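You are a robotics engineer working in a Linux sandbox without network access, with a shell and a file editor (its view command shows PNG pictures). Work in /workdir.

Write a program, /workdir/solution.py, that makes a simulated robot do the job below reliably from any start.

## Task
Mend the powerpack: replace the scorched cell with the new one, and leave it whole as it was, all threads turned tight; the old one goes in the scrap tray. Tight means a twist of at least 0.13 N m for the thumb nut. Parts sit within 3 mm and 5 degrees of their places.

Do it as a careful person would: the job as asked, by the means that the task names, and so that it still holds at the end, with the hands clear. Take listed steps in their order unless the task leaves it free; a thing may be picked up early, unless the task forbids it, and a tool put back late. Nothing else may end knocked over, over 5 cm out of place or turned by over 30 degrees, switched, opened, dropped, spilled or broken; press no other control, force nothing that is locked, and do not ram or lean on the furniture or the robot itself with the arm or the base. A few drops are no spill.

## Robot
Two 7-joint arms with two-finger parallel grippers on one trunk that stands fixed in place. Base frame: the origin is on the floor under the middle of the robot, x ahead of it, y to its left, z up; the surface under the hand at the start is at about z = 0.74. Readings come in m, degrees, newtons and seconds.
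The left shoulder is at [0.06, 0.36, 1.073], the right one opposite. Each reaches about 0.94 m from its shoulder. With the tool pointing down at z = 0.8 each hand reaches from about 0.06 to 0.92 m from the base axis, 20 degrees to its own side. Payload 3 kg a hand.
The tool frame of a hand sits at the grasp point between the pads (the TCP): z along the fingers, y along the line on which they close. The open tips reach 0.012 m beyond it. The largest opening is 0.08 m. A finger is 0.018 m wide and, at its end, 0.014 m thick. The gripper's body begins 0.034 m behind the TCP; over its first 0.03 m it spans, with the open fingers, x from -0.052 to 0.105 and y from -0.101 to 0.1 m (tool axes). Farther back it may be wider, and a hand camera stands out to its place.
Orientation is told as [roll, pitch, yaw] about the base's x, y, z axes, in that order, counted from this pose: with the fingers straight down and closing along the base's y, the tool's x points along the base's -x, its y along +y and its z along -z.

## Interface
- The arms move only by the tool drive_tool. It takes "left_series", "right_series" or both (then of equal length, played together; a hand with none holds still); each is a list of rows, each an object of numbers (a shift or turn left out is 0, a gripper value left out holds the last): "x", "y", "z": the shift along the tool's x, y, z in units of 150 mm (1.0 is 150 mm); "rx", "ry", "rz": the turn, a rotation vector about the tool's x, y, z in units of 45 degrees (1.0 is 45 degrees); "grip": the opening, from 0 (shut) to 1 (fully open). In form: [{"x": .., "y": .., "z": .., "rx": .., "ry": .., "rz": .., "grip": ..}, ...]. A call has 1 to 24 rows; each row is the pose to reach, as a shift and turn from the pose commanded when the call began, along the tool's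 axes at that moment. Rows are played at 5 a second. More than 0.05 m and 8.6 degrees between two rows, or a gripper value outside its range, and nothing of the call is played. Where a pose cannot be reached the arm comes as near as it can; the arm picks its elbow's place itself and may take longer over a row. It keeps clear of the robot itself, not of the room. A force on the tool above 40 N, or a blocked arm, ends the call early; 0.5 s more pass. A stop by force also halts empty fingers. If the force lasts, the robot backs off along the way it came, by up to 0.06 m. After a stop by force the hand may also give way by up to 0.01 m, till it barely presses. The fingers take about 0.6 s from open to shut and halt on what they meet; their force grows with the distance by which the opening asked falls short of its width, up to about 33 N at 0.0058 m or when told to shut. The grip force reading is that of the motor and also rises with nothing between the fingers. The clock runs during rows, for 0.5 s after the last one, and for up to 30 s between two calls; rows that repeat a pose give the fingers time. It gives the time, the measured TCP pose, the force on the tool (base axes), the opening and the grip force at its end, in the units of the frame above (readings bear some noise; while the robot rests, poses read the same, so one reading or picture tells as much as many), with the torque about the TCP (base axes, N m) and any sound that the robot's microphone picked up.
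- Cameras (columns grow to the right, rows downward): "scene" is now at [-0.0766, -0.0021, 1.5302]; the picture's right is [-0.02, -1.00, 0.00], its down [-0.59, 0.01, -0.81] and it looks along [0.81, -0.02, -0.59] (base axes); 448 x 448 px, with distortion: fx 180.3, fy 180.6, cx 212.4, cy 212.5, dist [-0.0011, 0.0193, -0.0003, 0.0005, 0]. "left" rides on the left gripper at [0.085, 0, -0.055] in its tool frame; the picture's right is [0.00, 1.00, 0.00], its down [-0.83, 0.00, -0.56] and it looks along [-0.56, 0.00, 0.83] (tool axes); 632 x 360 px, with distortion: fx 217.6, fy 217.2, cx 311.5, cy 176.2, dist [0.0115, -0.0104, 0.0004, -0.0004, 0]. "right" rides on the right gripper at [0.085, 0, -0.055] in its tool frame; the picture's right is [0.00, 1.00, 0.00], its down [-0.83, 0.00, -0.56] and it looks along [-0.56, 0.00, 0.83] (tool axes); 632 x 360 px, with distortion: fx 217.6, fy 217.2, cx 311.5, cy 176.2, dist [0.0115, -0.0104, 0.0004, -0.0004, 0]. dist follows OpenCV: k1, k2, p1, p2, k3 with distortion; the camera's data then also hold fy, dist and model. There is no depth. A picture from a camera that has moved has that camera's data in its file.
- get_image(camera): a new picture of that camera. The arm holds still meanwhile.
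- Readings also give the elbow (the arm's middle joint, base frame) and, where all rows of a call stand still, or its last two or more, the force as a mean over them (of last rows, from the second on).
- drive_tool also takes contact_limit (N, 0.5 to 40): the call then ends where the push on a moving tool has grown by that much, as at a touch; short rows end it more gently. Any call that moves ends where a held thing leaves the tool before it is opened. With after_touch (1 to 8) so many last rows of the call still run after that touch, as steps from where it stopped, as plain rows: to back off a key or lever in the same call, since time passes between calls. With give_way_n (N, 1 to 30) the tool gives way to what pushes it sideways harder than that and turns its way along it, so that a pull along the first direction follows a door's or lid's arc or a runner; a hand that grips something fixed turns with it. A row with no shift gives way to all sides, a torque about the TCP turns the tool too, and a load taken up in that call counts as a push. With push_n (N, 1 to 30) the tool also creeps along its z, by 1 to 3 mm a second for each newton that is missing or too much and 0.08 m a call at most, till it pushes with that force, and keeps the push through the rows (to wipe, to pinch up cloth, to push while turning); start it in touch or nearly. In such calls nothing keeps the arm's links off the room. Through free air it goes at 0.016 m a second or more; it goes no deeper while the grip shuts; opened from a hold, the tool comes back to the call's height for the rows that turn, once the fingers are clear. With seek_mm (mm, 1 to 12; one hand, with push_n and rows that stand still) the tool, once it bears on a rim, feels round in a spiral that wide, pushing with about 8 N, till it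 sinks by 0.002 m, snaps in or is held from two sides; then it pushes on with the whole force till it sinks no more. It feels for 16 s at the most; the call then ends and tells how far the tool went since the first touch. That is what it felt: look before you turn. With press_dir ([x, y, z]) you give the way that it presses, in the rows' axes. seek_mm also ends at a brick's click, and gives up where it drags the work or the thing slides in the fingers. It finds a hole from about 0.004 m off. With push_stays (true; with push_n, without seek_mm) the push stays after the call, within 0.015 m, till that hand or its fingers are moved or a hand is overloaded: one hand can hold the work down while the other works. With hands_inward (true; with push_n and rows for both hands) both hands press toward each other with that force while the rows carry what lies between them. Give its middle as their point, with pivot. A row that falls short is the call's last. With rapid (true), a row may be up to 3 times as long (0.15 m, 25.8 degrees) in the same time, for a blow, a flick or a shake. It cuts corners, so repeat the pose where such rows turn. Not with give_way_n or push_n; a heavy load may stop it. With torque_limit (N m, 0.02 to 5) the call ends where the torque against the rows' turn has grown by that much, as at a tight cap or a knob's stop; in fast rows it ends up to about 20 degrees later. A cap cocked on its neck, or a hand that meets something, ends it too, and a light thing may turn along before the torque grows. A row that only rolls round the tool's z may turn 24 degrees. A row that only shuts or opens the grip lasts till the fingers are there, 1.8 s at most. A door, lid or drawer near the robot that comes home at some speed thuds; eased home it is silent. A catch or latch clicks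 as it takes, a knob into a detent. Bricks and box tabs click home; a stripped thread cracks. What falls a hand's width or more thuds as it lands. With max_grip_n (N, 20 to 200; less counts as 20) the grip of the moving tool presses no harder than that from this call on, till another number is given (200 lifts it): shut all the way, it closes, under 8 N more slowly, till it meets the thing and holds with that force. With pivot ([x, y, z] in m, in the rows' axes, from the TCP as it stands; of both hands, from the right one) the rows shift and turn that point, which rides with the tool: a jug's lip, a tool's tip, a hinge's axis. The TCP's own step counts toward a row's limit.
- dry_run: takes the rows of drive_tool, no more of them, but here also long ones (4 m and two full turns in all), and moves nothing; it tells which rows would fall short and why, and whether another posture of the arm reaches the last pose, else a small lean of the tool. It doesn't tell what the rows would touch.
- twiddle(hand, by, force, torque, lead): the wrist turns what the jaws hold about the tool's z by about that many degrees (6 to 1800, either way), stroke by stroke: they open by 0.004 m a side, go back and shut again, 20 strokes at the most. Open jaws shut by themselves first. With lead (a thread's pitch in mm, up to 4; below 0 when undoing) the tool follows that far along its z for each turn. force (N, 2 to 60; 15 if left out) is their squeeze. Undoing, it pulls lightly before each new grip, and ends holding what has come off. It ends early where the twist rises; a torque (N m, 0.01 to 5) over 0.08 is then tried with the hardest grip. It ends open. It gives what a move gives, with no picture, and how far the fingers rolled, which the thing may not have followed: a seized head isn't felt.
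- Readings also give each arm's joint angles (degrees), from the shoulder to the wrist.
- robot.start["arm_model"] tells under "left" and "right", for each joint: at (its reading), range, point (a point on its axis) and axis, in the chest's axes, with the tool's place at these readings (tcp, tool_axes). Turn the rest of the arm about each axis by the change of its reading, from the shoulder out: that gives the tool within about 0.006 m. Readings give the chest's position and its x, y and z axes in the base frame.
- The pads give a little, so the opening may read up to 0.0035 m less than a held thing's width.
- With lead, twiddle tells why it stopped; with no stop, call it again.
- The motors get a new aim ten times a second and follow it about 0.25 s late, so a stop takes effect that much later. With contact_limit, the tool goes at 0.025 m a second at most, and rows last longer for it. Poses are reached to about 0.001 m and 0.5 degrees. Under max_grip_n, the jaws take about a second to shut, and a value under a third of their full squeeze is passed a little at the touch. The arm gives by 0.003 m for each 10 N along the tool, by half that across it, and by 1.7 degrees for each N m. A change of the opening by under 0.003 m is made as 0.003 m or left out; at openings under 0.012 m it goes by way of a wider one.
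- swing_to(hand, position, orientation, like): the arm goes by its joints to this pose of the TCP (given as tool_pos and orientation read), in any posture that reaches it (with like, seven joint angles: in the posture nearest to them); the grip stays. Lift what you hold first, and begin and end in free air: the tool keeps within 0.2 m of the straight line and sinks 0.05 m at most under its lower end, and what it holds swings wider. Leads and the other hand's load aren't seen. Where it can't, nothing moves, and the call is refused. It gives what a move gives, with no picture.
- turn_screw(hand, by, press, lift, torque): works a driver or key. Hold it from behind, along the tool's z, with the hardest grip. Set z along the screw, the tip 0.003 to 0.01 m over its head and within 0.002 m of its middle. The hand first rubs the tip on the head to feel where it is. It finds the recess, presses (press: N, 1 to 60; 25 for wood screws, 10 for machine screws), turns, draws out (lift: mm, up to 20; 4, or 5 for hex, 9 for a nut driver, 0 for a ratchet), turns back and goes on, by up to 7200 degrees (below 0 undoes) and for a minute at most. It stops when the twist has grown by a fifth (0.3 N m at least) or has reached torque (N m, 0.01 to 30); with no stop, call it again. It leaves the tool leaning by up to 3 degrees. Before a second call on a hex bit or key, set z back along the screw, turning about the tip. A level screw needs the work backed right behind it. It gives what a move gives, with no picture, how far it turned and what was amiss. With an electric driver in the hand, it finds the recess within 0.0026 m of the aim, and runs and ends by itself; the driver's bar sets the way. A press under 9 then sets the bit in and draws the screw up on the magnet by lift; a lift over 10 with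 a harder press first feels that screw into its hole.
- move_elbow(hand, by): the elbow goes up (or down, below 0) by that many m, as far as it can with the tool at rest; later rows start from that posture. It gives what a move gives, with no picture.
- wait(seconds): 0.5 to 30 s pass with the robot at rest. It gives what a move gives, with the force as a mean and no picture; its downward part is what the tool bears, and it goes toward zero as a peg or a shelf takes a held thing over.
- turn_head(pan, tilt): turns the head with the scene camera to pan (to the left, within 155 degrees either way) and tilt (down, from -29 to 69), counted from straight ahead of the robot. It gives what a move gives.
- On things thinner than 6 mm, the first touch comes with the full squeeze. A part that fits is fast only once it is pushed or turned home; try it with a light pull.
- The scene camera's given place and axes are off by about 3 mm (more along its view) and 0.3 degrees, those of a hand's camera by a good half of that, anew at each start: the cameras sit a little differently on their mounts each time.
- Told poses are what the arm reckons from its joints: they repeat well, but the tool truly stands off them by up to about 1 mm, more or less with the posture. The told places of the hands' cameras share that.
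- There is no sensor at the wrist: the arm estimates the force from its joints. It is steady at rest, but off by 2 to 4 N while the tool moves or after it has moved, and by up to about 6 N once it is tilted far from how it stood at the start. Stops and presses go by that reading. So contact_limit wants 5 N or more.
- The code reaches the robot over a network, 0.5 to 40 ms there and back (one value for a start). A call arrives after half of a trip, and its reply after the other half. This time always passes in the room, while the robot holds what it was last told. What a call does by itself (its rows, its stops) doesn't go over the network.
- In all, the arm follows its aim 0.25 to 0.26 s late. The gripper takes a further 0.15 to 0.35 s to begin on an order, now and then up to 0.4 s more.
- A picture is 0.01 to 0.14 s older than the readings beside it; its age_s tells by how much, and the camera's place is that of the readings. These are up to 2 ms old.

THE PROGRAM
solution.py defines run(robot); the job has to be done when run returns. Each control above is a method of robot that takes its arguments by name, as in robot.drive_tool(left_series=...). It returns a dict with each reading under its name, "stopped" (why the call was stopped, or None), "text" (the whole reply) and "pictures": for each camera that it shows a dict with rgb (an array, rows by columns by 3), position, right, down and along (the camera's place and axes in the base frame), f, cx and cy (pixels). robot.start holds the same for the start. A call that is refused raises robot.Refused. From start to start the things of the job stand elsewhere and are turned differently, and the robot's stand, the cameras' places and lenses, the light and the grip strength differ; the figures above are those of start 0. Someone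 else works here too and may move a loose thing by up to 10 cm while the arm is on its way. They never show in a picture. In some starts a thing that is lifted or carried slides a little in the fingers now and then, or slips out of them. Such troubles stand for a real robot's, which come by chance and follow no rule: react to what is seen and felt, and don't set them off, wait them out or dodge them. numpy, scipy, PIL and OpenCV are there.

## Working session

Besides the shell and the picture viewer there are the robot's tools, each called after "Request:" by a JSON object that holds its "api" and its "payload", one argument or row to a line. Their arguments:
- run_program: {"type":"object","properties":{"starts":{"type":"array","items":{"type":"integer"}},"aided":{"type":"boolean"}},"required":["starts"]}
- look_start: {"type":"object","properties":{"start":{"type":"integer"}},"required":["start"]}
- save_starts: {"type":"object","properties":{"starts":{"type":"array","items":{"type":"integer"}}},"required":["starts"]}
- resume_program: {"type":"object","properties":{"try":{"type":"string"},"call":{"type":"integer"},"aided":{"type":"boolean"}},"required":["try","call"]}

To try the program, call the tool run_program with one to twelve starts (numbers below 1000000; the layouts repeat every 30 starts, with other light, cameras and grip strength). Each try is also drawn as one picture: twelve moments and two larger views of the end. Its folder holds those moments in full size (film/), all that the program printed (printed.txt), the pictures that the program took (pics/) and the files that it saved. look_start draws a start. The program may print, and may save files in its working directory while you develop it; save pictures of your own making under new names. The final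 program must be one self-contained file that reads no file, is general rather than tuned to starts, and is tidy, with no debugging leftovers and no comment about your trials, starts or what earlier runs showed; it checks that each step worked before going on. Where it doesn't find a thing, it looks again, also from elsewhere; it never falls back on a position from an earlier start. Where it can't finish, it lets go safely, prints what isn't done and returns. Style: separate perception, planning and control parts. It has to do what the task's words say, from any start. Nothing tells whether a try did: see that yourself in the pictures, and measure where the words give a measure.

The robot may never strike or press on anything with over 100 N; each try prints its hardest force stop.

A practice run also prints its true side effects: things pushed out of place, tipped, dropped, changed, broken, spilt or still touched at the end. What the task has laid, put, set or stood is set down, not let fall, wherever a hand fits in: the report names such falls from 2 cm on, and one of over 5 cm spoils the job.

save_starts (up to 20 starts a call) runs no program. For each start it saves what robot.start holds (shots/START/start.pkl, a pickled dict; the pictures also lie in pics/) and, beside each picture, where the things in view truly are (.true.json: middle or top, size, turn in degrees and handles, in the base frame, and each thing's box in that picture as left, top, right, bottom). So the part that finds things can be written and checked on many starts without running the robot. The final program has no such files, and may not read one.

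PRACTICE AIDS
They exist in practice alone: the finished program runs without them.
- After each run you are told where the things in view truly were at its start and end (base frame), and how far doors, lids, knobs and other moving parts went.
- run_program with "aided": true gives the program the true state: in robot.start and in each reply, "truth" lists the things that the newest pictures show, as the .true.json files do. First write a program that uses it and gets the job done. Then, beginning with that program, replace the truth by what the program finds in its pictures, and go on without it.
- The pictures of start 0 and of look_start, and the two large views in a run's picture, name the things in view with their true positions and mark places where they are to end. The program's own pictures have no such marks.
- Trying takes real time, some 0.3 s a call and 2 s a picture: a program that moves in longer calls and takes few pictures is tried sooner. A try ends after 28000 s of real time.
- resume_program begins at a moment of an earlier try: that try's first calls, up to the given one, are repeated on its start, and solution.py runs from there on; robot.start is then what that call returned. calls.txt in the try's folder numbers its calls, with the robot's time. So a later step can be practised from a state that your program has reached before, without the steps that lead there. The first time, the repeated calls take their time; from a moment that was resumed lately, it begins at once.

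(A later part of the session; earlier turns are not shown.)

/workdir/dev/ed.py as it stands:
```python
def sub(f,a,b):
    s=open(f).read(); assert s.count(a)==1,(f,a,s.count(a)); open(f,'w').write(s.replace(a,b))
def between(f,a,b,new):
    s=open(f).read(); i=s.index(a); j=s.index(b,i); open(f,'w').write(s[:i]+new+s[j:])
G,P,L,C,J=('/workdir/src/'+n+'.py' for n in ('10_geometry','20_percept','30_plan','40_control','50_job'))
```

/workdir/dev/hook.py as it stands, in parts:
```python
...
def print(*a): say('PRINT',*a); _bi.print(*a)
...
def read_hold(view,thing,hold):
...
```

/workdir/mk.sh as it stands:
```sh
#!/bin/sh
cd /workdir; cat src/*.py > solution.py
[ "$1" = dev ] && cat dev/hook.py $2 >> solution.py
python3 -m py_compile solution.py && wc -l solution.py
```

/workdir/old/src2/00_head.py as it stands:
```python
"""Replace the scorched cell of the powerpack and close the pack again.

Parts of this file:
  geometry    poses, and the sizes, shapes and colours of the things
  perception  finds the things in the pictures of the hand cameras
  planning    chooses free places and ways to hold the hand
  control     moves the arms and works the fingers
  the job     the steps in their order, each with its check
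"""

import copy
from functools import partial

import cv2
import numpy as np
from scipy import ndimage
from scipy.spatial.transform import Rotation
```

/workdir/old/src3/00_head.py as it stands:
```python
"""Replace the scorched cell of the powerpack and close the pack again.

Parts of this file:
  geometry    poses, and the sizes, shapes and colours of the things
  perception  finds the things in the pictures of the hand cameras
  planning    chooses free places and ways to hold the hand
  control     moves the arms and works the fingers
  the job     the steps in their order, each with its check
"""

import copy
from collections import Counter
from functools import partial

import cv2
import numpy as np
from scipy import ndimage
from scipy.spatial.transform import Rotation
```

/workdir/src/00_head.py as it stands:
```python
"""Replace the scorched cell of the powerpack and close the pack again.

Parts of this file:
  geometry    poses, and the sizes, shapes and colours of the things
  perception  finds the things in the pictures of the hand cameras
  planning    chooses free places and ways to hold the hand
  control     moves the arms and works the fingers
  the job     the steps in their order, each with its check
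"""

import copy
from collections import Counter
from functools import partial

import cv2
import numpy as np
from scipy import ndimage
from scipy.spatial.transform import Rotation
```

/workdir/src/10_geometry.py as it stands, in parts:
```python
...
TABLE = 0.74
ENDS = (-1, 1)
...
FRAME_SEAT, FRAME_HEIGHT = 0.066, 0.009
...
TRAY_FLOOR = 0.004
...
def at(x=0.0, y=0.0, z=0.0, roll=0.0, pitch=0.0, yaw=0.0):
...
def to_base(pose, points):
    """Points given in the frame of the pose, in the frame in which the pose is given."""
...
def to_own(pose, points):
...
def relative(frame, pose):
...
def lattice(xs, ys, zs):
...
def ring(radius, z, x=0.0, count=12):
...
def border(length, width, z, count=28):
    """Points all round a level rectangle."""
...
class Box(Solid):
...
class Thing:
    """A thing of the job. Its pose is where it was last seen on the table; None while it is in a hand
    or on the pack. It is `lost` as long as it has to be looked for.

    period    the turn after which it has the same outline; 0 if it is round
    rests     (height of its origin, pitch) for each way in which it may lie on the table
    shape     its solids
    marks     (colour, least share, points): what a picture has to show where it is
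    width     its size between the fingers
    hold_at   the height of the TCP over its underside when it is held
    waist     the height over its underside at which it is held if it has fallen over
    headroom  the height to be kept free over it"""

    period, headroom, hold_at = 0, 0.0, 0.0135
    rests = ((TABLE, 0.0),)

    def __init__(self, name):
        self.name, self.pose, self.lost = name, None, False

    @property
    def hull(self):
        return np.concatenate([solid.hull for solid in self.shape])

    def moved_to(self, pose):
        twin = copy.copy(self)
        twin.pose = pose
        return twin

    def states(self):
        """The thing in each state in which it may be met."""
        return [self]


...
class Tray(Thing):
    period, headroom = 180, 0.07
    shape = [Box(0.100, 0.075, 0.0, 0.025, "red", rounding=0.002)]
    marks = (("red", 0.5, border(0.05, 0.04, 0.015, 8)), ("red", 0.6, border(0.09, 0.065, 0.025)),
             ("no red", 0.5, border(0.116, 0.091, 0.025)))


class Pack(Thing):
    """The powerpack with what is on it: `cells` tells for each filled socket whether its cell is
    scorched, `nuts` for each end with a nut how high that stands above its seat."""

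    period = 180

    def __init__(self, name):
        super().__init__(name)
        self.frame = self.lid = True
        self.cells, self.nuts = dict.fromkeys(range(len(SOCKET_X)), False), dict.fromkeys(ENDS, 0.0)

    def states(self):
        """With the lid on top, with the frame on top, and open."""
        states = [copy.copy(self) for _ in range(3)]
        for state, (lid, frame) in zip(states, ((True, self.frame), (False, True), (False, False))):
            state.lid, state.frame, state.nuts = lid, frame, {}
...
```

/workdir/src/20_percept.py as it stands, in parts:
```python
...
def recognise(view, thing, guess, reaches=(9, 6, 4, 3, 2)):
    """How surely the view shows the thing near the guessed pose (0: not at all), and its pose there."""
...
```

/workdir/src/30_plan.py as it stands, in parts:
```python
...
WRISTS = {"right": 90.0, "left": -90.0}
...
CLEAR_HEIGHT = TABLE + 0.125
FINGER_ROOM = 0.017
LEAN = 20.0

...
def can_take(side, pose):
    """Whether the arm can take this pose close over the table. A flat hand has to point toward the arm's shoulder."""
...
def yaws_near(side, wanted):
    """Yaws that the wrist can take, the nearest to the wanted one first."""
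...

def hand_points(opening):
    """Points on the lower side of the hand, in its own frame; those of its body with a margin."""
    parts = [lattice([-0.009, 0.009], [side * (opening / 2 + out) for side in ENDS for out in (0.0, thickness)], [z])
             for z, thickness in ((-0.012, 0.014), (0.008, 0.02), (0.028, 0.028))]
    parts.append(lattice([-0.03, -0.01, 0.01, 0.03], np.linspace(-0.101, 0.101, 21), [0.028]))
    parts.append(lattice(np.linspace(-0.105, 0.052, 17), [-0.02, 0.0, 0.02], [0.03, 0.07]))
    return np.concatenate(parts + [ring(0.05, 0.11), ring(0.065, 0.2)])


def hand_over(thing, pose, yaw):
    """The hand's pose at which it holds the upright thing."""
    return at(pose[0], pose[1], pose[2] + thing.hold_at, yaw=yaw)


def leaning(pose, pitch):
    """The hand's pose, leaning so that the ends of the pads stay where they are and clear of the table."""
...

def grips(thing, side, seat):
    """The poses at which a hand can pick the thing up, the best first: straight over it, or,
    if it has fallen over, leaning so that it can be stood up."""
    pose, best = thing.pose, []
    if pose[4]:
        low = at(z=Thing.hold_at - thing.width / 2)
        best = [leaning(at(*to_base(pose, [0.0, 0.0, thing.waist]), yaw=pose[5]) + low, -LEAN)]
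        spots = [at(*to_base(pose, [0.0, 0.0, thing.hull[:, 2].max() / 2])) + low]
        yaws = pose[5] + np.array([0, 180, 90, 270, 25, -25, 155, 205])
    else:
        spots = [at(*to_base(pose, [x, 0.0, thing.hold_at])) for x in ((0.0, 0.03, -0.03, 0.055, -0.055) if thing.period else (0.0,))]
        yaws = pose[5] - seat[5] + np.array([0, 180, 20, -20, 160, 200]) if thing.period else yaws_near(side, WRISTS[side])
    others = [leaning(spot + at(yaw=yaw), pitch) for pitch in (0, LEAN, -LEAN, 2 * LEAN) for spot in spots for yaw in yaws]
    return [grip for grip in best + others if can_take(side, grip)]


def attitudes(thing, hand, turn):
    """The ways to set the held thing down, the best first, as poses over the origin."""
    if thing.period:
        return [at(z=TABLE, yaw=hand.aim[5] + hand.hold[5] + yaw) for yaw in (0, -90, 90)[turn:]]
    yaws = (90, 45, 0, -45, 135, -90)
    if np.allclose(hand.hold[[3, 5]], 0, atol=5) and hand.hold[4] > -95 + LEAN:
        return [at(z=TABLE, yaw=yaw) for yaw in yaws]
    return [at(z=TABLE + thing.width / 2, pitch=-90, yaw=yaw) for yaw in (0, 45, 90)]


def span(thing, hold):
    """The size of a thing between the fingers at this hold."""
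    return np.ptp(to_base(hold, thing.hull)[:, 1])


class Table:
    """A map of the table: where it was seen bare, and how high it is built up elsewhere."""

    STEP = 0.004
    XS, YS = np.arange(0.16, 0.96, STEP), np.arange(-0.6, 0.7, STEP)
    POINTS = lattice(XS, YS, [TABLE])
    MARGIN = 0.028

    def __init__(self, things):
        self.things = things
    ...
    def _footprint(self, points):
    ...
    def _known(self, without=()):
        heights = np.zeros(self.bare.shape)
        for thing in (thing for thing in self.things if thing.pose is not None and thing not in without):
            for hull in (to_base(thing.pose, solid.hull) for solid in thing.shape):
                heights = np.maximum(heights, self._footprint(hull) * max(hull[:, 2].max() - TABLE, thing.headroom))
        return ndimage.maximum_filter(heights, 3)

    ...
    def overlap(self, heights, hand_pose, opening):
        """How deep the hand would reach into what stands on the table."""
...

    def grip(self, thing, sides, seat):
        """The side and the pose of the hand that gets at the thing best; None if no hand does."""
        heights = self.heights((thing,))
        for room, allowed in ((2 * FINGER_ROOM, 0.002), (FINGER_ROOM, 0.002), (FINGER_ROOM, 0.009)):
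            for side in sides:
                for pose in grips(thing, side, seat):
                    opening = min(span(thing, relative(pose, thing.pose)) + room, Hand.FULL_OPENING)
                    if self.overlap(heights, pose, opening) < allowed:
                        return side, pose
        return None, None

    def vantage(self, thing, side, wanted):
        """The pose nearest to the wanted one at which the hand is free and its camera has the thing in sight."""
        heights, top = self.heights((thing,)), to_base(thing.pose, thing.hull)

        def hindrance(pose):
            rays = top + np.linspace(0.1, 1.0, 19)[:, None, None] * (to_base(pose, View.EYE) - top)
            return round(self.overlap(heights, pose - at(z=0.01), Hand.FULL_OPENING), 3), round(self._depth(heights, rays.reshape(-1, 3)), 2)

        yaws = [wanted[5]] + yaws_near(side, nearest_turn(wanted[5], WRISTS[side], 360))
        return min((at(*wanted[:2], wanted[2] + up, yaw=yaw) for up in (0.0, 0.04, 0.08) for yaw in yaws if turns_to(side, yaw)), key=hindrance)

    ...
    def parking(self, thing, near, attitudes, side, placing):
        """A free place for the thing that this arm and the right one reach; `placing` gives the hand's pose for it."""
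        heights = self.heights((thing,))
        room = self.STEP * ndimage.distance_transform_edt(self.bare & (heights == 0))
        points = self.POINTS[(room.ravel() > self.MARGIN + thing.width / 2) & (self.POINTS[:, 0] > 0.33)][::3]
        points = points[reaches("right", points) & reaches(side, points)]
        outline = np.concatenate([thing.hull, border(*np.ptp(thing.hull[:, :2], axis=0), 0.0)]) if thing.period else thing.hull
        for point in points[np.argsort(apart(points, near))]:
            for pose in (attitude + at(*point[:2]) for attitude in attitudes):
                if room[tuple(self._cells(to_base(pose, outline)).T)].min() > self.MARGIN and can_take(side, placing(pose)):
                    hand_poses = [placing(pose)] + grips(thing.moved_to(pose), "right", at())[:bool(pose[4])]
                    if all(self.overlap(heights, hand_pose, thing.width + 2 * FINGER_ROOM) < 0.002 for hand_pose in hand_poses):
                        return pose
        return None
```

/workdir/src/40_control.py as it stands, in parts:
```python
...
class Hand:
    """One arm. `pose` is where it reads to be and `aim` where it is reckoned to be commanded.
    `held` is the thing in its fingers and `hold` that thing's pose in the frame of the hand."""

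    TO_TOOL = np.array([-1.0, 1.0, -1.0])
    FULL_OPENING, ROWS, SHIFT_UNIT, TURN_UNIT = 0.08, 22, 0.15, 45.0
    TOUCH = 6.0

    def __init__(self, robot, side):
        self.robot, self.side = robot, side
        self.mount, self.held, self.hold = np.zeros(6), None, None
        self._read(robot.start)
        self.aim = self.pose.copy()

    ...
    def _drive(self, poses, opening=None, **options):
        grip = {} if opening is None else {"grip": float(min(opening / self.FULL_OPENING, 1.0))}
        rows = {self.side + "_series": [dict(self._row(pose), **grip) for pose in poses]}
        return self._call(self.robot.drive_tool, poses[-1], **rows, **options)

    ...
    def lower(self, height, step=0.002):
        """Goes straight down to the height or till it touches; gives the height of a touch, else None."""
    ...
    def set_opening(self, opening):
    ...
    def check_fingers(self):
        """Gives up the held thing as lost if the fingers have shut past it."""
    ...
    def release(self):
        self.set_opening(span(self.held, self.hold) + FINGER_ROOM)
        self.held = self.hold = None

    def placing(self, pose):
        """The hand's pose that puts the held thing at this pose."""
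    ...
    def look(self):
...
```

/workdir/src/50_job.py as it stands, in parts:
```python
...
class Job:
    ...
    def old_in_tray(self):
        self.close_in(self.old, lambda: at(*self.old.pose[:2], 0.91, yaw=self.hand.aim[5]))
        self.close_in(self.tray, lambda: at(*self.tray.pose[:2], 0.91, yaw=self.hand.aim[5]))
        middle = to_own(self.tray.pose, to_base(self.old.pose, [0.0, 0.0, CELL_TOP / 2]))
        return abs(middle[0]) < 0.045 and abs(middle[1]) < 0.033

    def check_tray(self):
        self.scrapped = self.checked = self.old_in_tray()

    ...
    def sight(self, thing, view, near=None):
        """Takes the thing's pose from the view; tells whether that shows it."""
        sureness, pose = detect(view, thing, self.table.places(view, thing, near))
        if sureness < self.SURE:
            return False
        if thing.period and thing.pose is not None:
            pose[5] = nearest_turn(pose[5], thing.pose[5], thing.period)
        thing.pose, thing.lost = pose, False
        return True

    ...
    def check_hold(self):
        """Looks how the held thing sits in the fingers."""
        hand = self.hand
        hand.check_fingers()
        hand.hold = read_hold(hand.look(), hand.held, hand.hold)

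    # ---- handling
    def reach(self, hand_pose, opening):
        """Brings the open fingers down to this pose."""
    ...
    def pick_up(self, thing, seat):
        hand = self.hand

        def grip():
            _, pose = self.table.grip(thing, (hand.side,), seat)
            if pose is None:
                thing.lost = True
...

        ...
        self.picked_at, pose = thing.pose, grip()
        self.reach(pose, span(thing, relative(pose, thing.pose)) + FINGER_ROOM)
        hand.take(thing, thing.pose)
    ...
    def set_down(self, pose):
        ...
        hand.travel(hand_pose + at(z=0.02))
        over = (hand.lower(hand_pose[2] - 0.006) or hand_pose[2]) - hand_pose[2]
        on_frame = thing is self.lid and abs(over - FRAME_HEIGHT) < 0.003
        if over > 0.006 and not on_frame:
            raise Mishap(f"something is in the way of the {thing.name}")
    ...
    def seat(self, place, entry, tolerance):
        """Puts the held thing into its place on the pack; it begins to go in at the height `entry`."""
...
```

View /workdir/v/a.png

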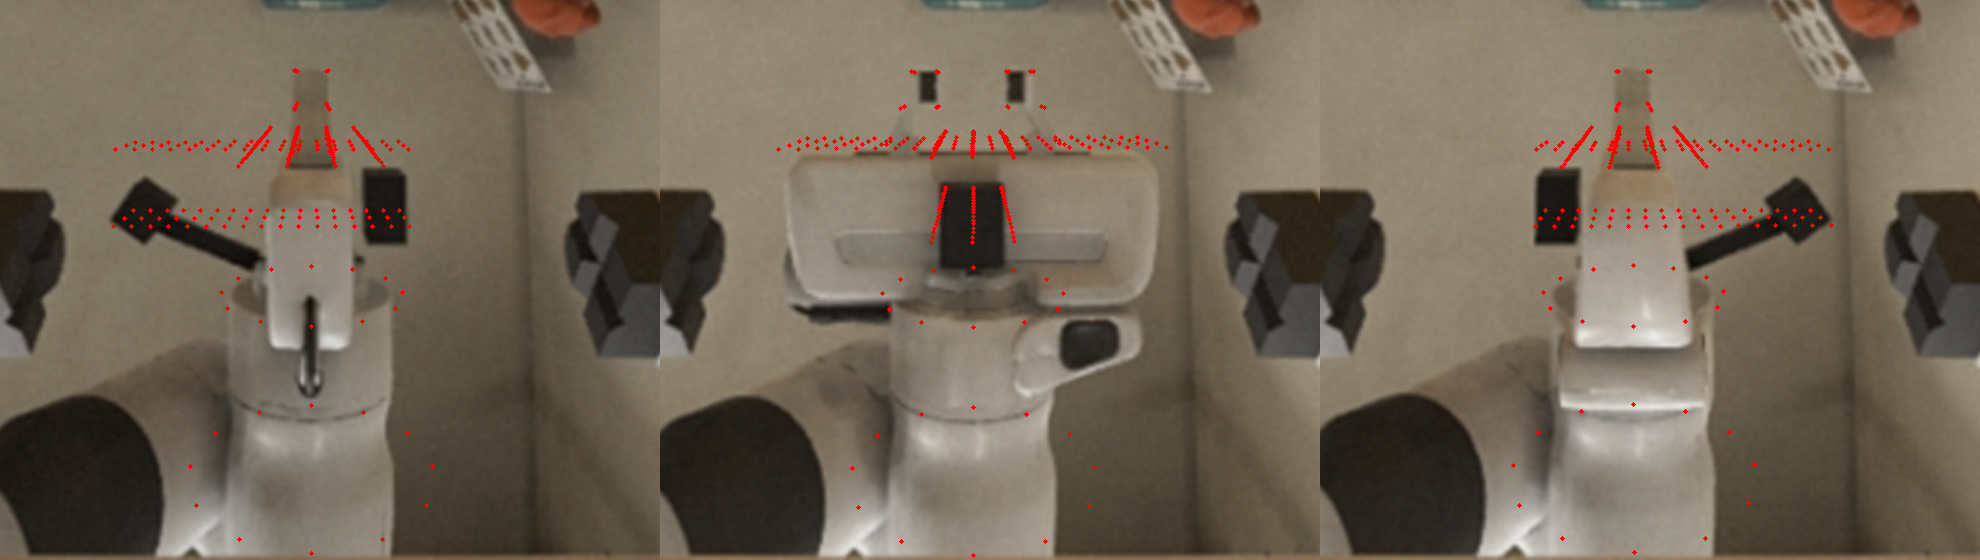

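```bash
cd /workdir && cp -r src old/src4 && cd dev && cat > e1.py <<'E'
from ed import *
between(L,'def hand_points(opening):','def hand_over','''def hand_points(opening):
    """Points on the hand, in its own frame: the fingers, the body, the camera with its mount, and the wrist."""
    parts = [lattice([-0.009, 0.009], [side * (opening / 2 + out) for side in ENDS for out in (0.0, thickness)], [z])
             for z, thickness in ((-0.012, 0.014), (0.008, 0.02), (0.028, 0.028))]
    across = np.linspace(-0.104, 0.104, 22)
    parts += [lattice([-0.026, -0.009, 0.009, 0.026], across, [0.03]), lattice([-0.033, 0.033], across, np.linspace(0.045, 0.125, 7)),
              lattice(np.linspace(-0.105, 0.052, 17), [-0.022, -0.007, 0.007, 0.022], [0.034, 0.057, 0.08])]
    return np.concatenate(parts + [ring(0.05, 0.12), ring(0.06, 0.16), ring(0.065, 0.2)])


''')
between(L,'def grips(thing, side, seat):','def attitudes','''def grips(thing, side, seat):
    """The poses at which a hand can pick the thing up, in groups, the best first: straight over it, or,
    if it has fallen over, leaning so that it can be stood up."""
    pose, groups = thing.pose, []
    if pose[4]:
        low = at(z=Thing.hold_at - thing.width / 2)
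        groups.append([leaning(at(*to_base(pose, [0.0, 0.0, thing.waist]), yaw=pose[5]) + low, -LEAN)])
        spots = [at(*to_base(pose, [0.0, 0.0, thing.hull[:, 2].max() / 2])) + low]
        yaws = pose[5] + np.array([0, 180, 90, 270, 25, -25, 155, 205])
    else:
        spots = [at(*to_base(pose, [x, 0.0, thing.hold_at])) for x in ((0.0, 0.03, -0.03, 0.055, -0.055) if thing.period else (0.0,))]
        yaws = pose[5] - seat[5] + np.array([0, 180, 20, -20, 160, 200]) if thing.period else yaws_near(side, WRISTS[side])
    groups += [[leaning(spot + at(yaw=yaw), pitch) for yaw in yaws] for pitch in (0, LEAN, -LEAN, 2 * LEAN) for spot in spots]
    return [[grip for grip in group if can_take(side, grip)] for group in groups]


''')
between(L,'    def grip(self, thing, sides, seat):','    def vantage','''    def grip(self, thing, sides, seat):
        """The side and the pose of the hand that gets at the thing best; None if no hand does."""
        heights = self.heights((thing,))
        maps = [ndimage.maximum_filter(heights, size) for size in (7, 3, 1)]
        for allowed, side in product((0.002, 0.009), sides):
            for group in grips(thing, side, seat):
                for built_up, pose in product(maps, group):
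                    if self.overlap(built_up, pose, opening_for(thing, relative(pose, thing.pose))) < allowed:
                        return side, pose
        return None, None

''')
sub(L,'''class Table:
''','''def opening_for(thing, hold):
    return min(span(thing, hold) + FINGER_ROOM, FULL_OPENING)


class Table:
''')
sub(L,'FINGER_ROOM = 0.017\n','FULL_OPENING, FINGER_ROOM = 0.08, 0.017\n')
sub(L,'Hand.FULL_OPENING','FULL_OPENING')
sub(J,'Hand.FULL_OPENING','FULL_OPENING')
sub(C,'    FULL_OPENING, ROWS, SHIFT_UNIT, TURN_UNIT = 0.08, 22, 0.15, 45.0','    ROWS, SHIFT_UNIT, TURN_UNIT = 22, 0.15, 45.0')
sub(C,'self.FULL_OPENING','FULL_OPENING')
sub(C,'self.set_opening(span(self.held, self.hold) + FINGER_ROOM)','self.set_opening(opening_for(self.held, self.hold))')
sub(J,'self.reach(pose, span(thing, relative(pose, thing.pose)) + FINGER_ROOM)','self.reach(pose, opening_for(thing, relative(pose, thing.pose)))')
sub('/workdir/src/00_head.py','from functools import partial\n','from functools import partial\nfrom itertools import product\n')
sub(L,'grips(thing.moved_to(pose), "right", at())[:bool(pose[4])]','(grips(thing.moved_to(pose), "right", at())[0] if pose[4] else [])')
sub(L,'''            for hull in (to_base(thing.pose, solid.hull) for solid in thing.shape):
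                heights = np.maximum(heights, self._footprint(hull) * max(hull[:, 2].max() - TABLE, thing.headroom))''','''            for hull in (to_base(thing.pose, points) for points in thing.relief):
                heights = np.maximum(heights, self._footprint(hull) * (hull[:, 2].max() - TABLE))''')
sub(G,'''    waist     the height over its underside at which it is held if it has fallen over
    headroom  the height to be kept free over it"""

    period, headroom, hold_at = 0, 0.0, 0.0135''','''    waist     the height over its underside at which it is held if it has fallen over"""

    period, hold_at = 0, 0.0135''')
sub(G,'''    def moved_to(self, pose):''','''    @property
    def relief(self):
        """The corners of each block that a hand has to keep out of."""
        return [solid.hull for solid in self.shape]

    def moved_to(self, pose):''')
sub(G,'''    period, headroom = 180, 0.07
    shape = [Box(0.100, 0.075, 0.0, 0.025, "red", rounding=0.002)]
''','''    period = 180
    shape = [Box(0.100, 0.075, 0.0, 0.025, "red", rounding=0.002)]
    relief = [shape[0].hull * (1, 1, TRAY_FLOOR / 0.025), *(shape[0].hull[np.sign(shape[0].hull[:, axis]) == end] for axis in (0, 1) for end in ENDS)]
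''')
sub(G,'''             ("no red", 0.5, border(0.116, 0.091, 0.025)))
''','''             ("no red", 0.5, border(0.116, 0.091, 0.025)))

    def contains(self, thing, pose):
        middle = to_own(self.pose, to_base(pose, thing.hull).mean(axis=0))
        return abs(middle[0]) < 0.045 and abs(middle[1]) < 0.033
''')
between(J,'        middle = to_own(self.tray.pose','    def check_tray','''        return self.tray.contains(self.old, self.old.pose)

''')
sub(J,'''        if thing.period and thing.pose is not None:
            pose[5]''','''        if not thing.period and self.tray.pose is not None and self.tray.contains(thing, pose):
            pose = recognise(view, thing, pose + at(z=TRAY_FLOOR))[1]
        if thing.period and thing.pose is not None:
            pose[5]''')
sub(J,'''        hand.check_fingers()
        hand.hold = read_hold(hand.look(), hand.held, hand.hold)''','''        hand.check_fingers()
        if np.abs(hand.hold[3:5]).max() < LEAN / 2:
            hand.hold = read_hold(hand.look(), hand.held, hand.hold)''')
sub(J,'''        over = (hand.lower(hand_pose[2] - 0.006) or hand_pose[2]) - hand_pose[2]
        on_frame = thing is self.lid and abs(over - FRAME_HEIGHT) < 0.003
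        if over > 0.006 and not on_frame:''','''        over = (hand.lower(hand_pose[2] - 0.008) or hand_pose[2]) - hand_pose[2]
        on_frame = thing is self.lid and abs(over - FRAME_HEIGHT) < 0.003
        if over > 0.014:''')
sub(L,'''    if np.allclose(hand.hold[[3, 5]], 0, atol=5) and hand.hold[4] > -95 + LEAN:
        return [at(z=TABLE, yaw=yaw) for yaw in yaws]
    return [at(z=TABLE + thing.width / 2, pitch=-90, yaw=yaw) for yaw in (0, 45, 90)]''','''    lying = [at(z=TABLE + thing.width / 2, pitch=-90, yaw=yaw) for yaw in (0, 45, 90)]
    if np.allclose(hand.hold[[3, 5]], 0, atol=5) and hand.hold[4] > -95 + LEAN:
        return [at(z=TABLE, yaw=yaw) for yaw in yaws]
    return lying''')
E
python3 e1.py && cd .. && ./mk.sh dev && cd dev && python3 - <<'E'
from tools import *
print([r.round(3).tolist() for r in Tray.relief[1:2]])
for p in (-25,-20,0,20,40,45,70):
    print(p,to_base(at(pitch=p),hand_points(0.04))[:,2].min().round(4))
E
```

```text
1488 solution.pyTraceback (most recent call last):
  File "<stdin>", line 1, in <module>
  File "/workdir/dev/tools.py", line 5, in <module>
    exec(compile(src,'src','exec'),globals())
    ~~~~^^^^^^^^^^^^^^^^^^^^^^^^^^^^^^^^^^^^^
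  File "src", line 292, in <module>
  File "src", line 295, in Tray
  File "src", line 295, in <genexpr>
NameError: name 'shape' is not defined
```

```bash
cd /workdir/dev && cat > e2.py <<'E'
from ed import *
between(G,'    relief = [shape[0].hull *','    marks = (("red", 0.5','''    relief = [lattice([-0.05, 0.05], [-0.0375, 0.0375], [TRAY_FLOOR]),
              *(lattice([end * 0.05], [-0.0375, 0.0375], [0.025]) for end in ENDS),
              *(lattice([-0.05, 0.05], [end * 0.0375], [0.025]) for end in ENDS)]
''')
between(L,'''    yaws = (90, 45, 0, -45, 135, -90)''','def span','''    upright = np.allclose(hand.hold[[3, 5]], 0, atol=5) and hand.hold[4] > -95 + LEAN
    rest = at(z=TABLE) if upright else at(z=TABLE + thing.width / 2, pitch=-90)
    return [rest + at(yaw=yaw) for yaw in (90, 45, 0, 135, 180, -45, -90, -135)]


''')
between(L,'''                    hand_poses = [placing(pose)] +''','        return None\n','''                    hand_poses = [placing(pose)] + ([standing_up(thing, pose)] if pose[4] else [])
                    if can_take("right" if pose[4] else side, hand_poses[-1]) and all(
                            self.overlap(heights, hand_pose, thing.width + 2 * FINGER_ROOM) < 0.002 for hand_pose in hand_poses):
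                        return pose
''')
sub(L,'''def grips(thing, side, seat):''','''def standing_up(thing, pose):
    """The hand's pose at which it holds a fallen thing so that it can stand it up."""
    return leaning(at(*to_base(pose, [0.0, 0.0, thing.waist])[:2], pose[2] + Thing.hold_at - thing.width / 2, yaw=pose[5]), -LEAN)


def grips(thing, side, seat):''')
sub(L,'''        low = at(z=Thing.hold_at - thing.width / 2)
        groups.append([leaning(at(*to_base(pose, [0.0, 0.0, thing.waist]), yaw=pose[5]) + low, -LEAN)])
        spots = [at(*to_base(pose, [0.0, 0.0, thing.hull[:, 2].max() / 2])) + low]
''','''        groups.append([standing_up(thing, pose)])
        spots = [at(*to_base(pose, [0.0, 0.0, thing.hull[:, 2].max() / 2])) + at(z=Thing.hold_at - thing.width / 2)]
''')
E
python3 e2.py && cd .. && ./mk.sh dev && cd dev && python3 - <<'E'
from tools import *
for p in (-25,-20,0,20,40,45,70):
    print(p,to_base(at(pitch=p),hand_points(0.04))[:,2].min().round(4))
E
grep -n "def parking" -A18 ../src/30_plan.py
```

```text
1493 solution.py
-25 -0.0147
-20 -0.0144
0 -0.012
20 -0.0144
40 -0.015
45 -0.0148
70 -0.0372
183:    def parking(self, thing, near, attitudes, side, placing):
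184-        """A free place for the thing that this arm and the right one reach; `placing` gives the hand's pose for it."""
185-        heights = self.heights((thing,))
186-        room = self.STEP * ndimage.distance_transform_edt(self.bare & (heights == 0))
187-        points = self.POINTS[(room.ravel() > self.MARGIN + thing.width / 2) & (self.POINTS[:, 0] > 0.33)][::3]
188-        points = points[reaches("right", points) & reaches(side, points)]
189-        outline = np.concatenate([thing.hull, border(*np.ptp(thing.hull[:, :2], axis=0), 0.0)]) if thing.period else thing.hull
190-        for point in points[np.argsort(apart(points, near))]:
191-            for pose in (attitude + at(*point[:2]) for attitude in attitudes):
192-                if room[tuple(self._cells(to_base(pose, outline)).T)].min() > self.MARGIN and can_take(side, placing(pose)):
193-                    hand_poses = [placing(pose)] + ([standing_up(thing, pose)] if pose[4] else [])
194-                    if can_take("right" if pose[4] else side, hand_poses[-1]) and all(
195-                            self.overlap(heights, hand_pose, thing.width + 2 * FINGER_ROOM) < 0.002 for hand_pose in hand_poses):
196-                        return pose
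197-        return None
198-
199-
```

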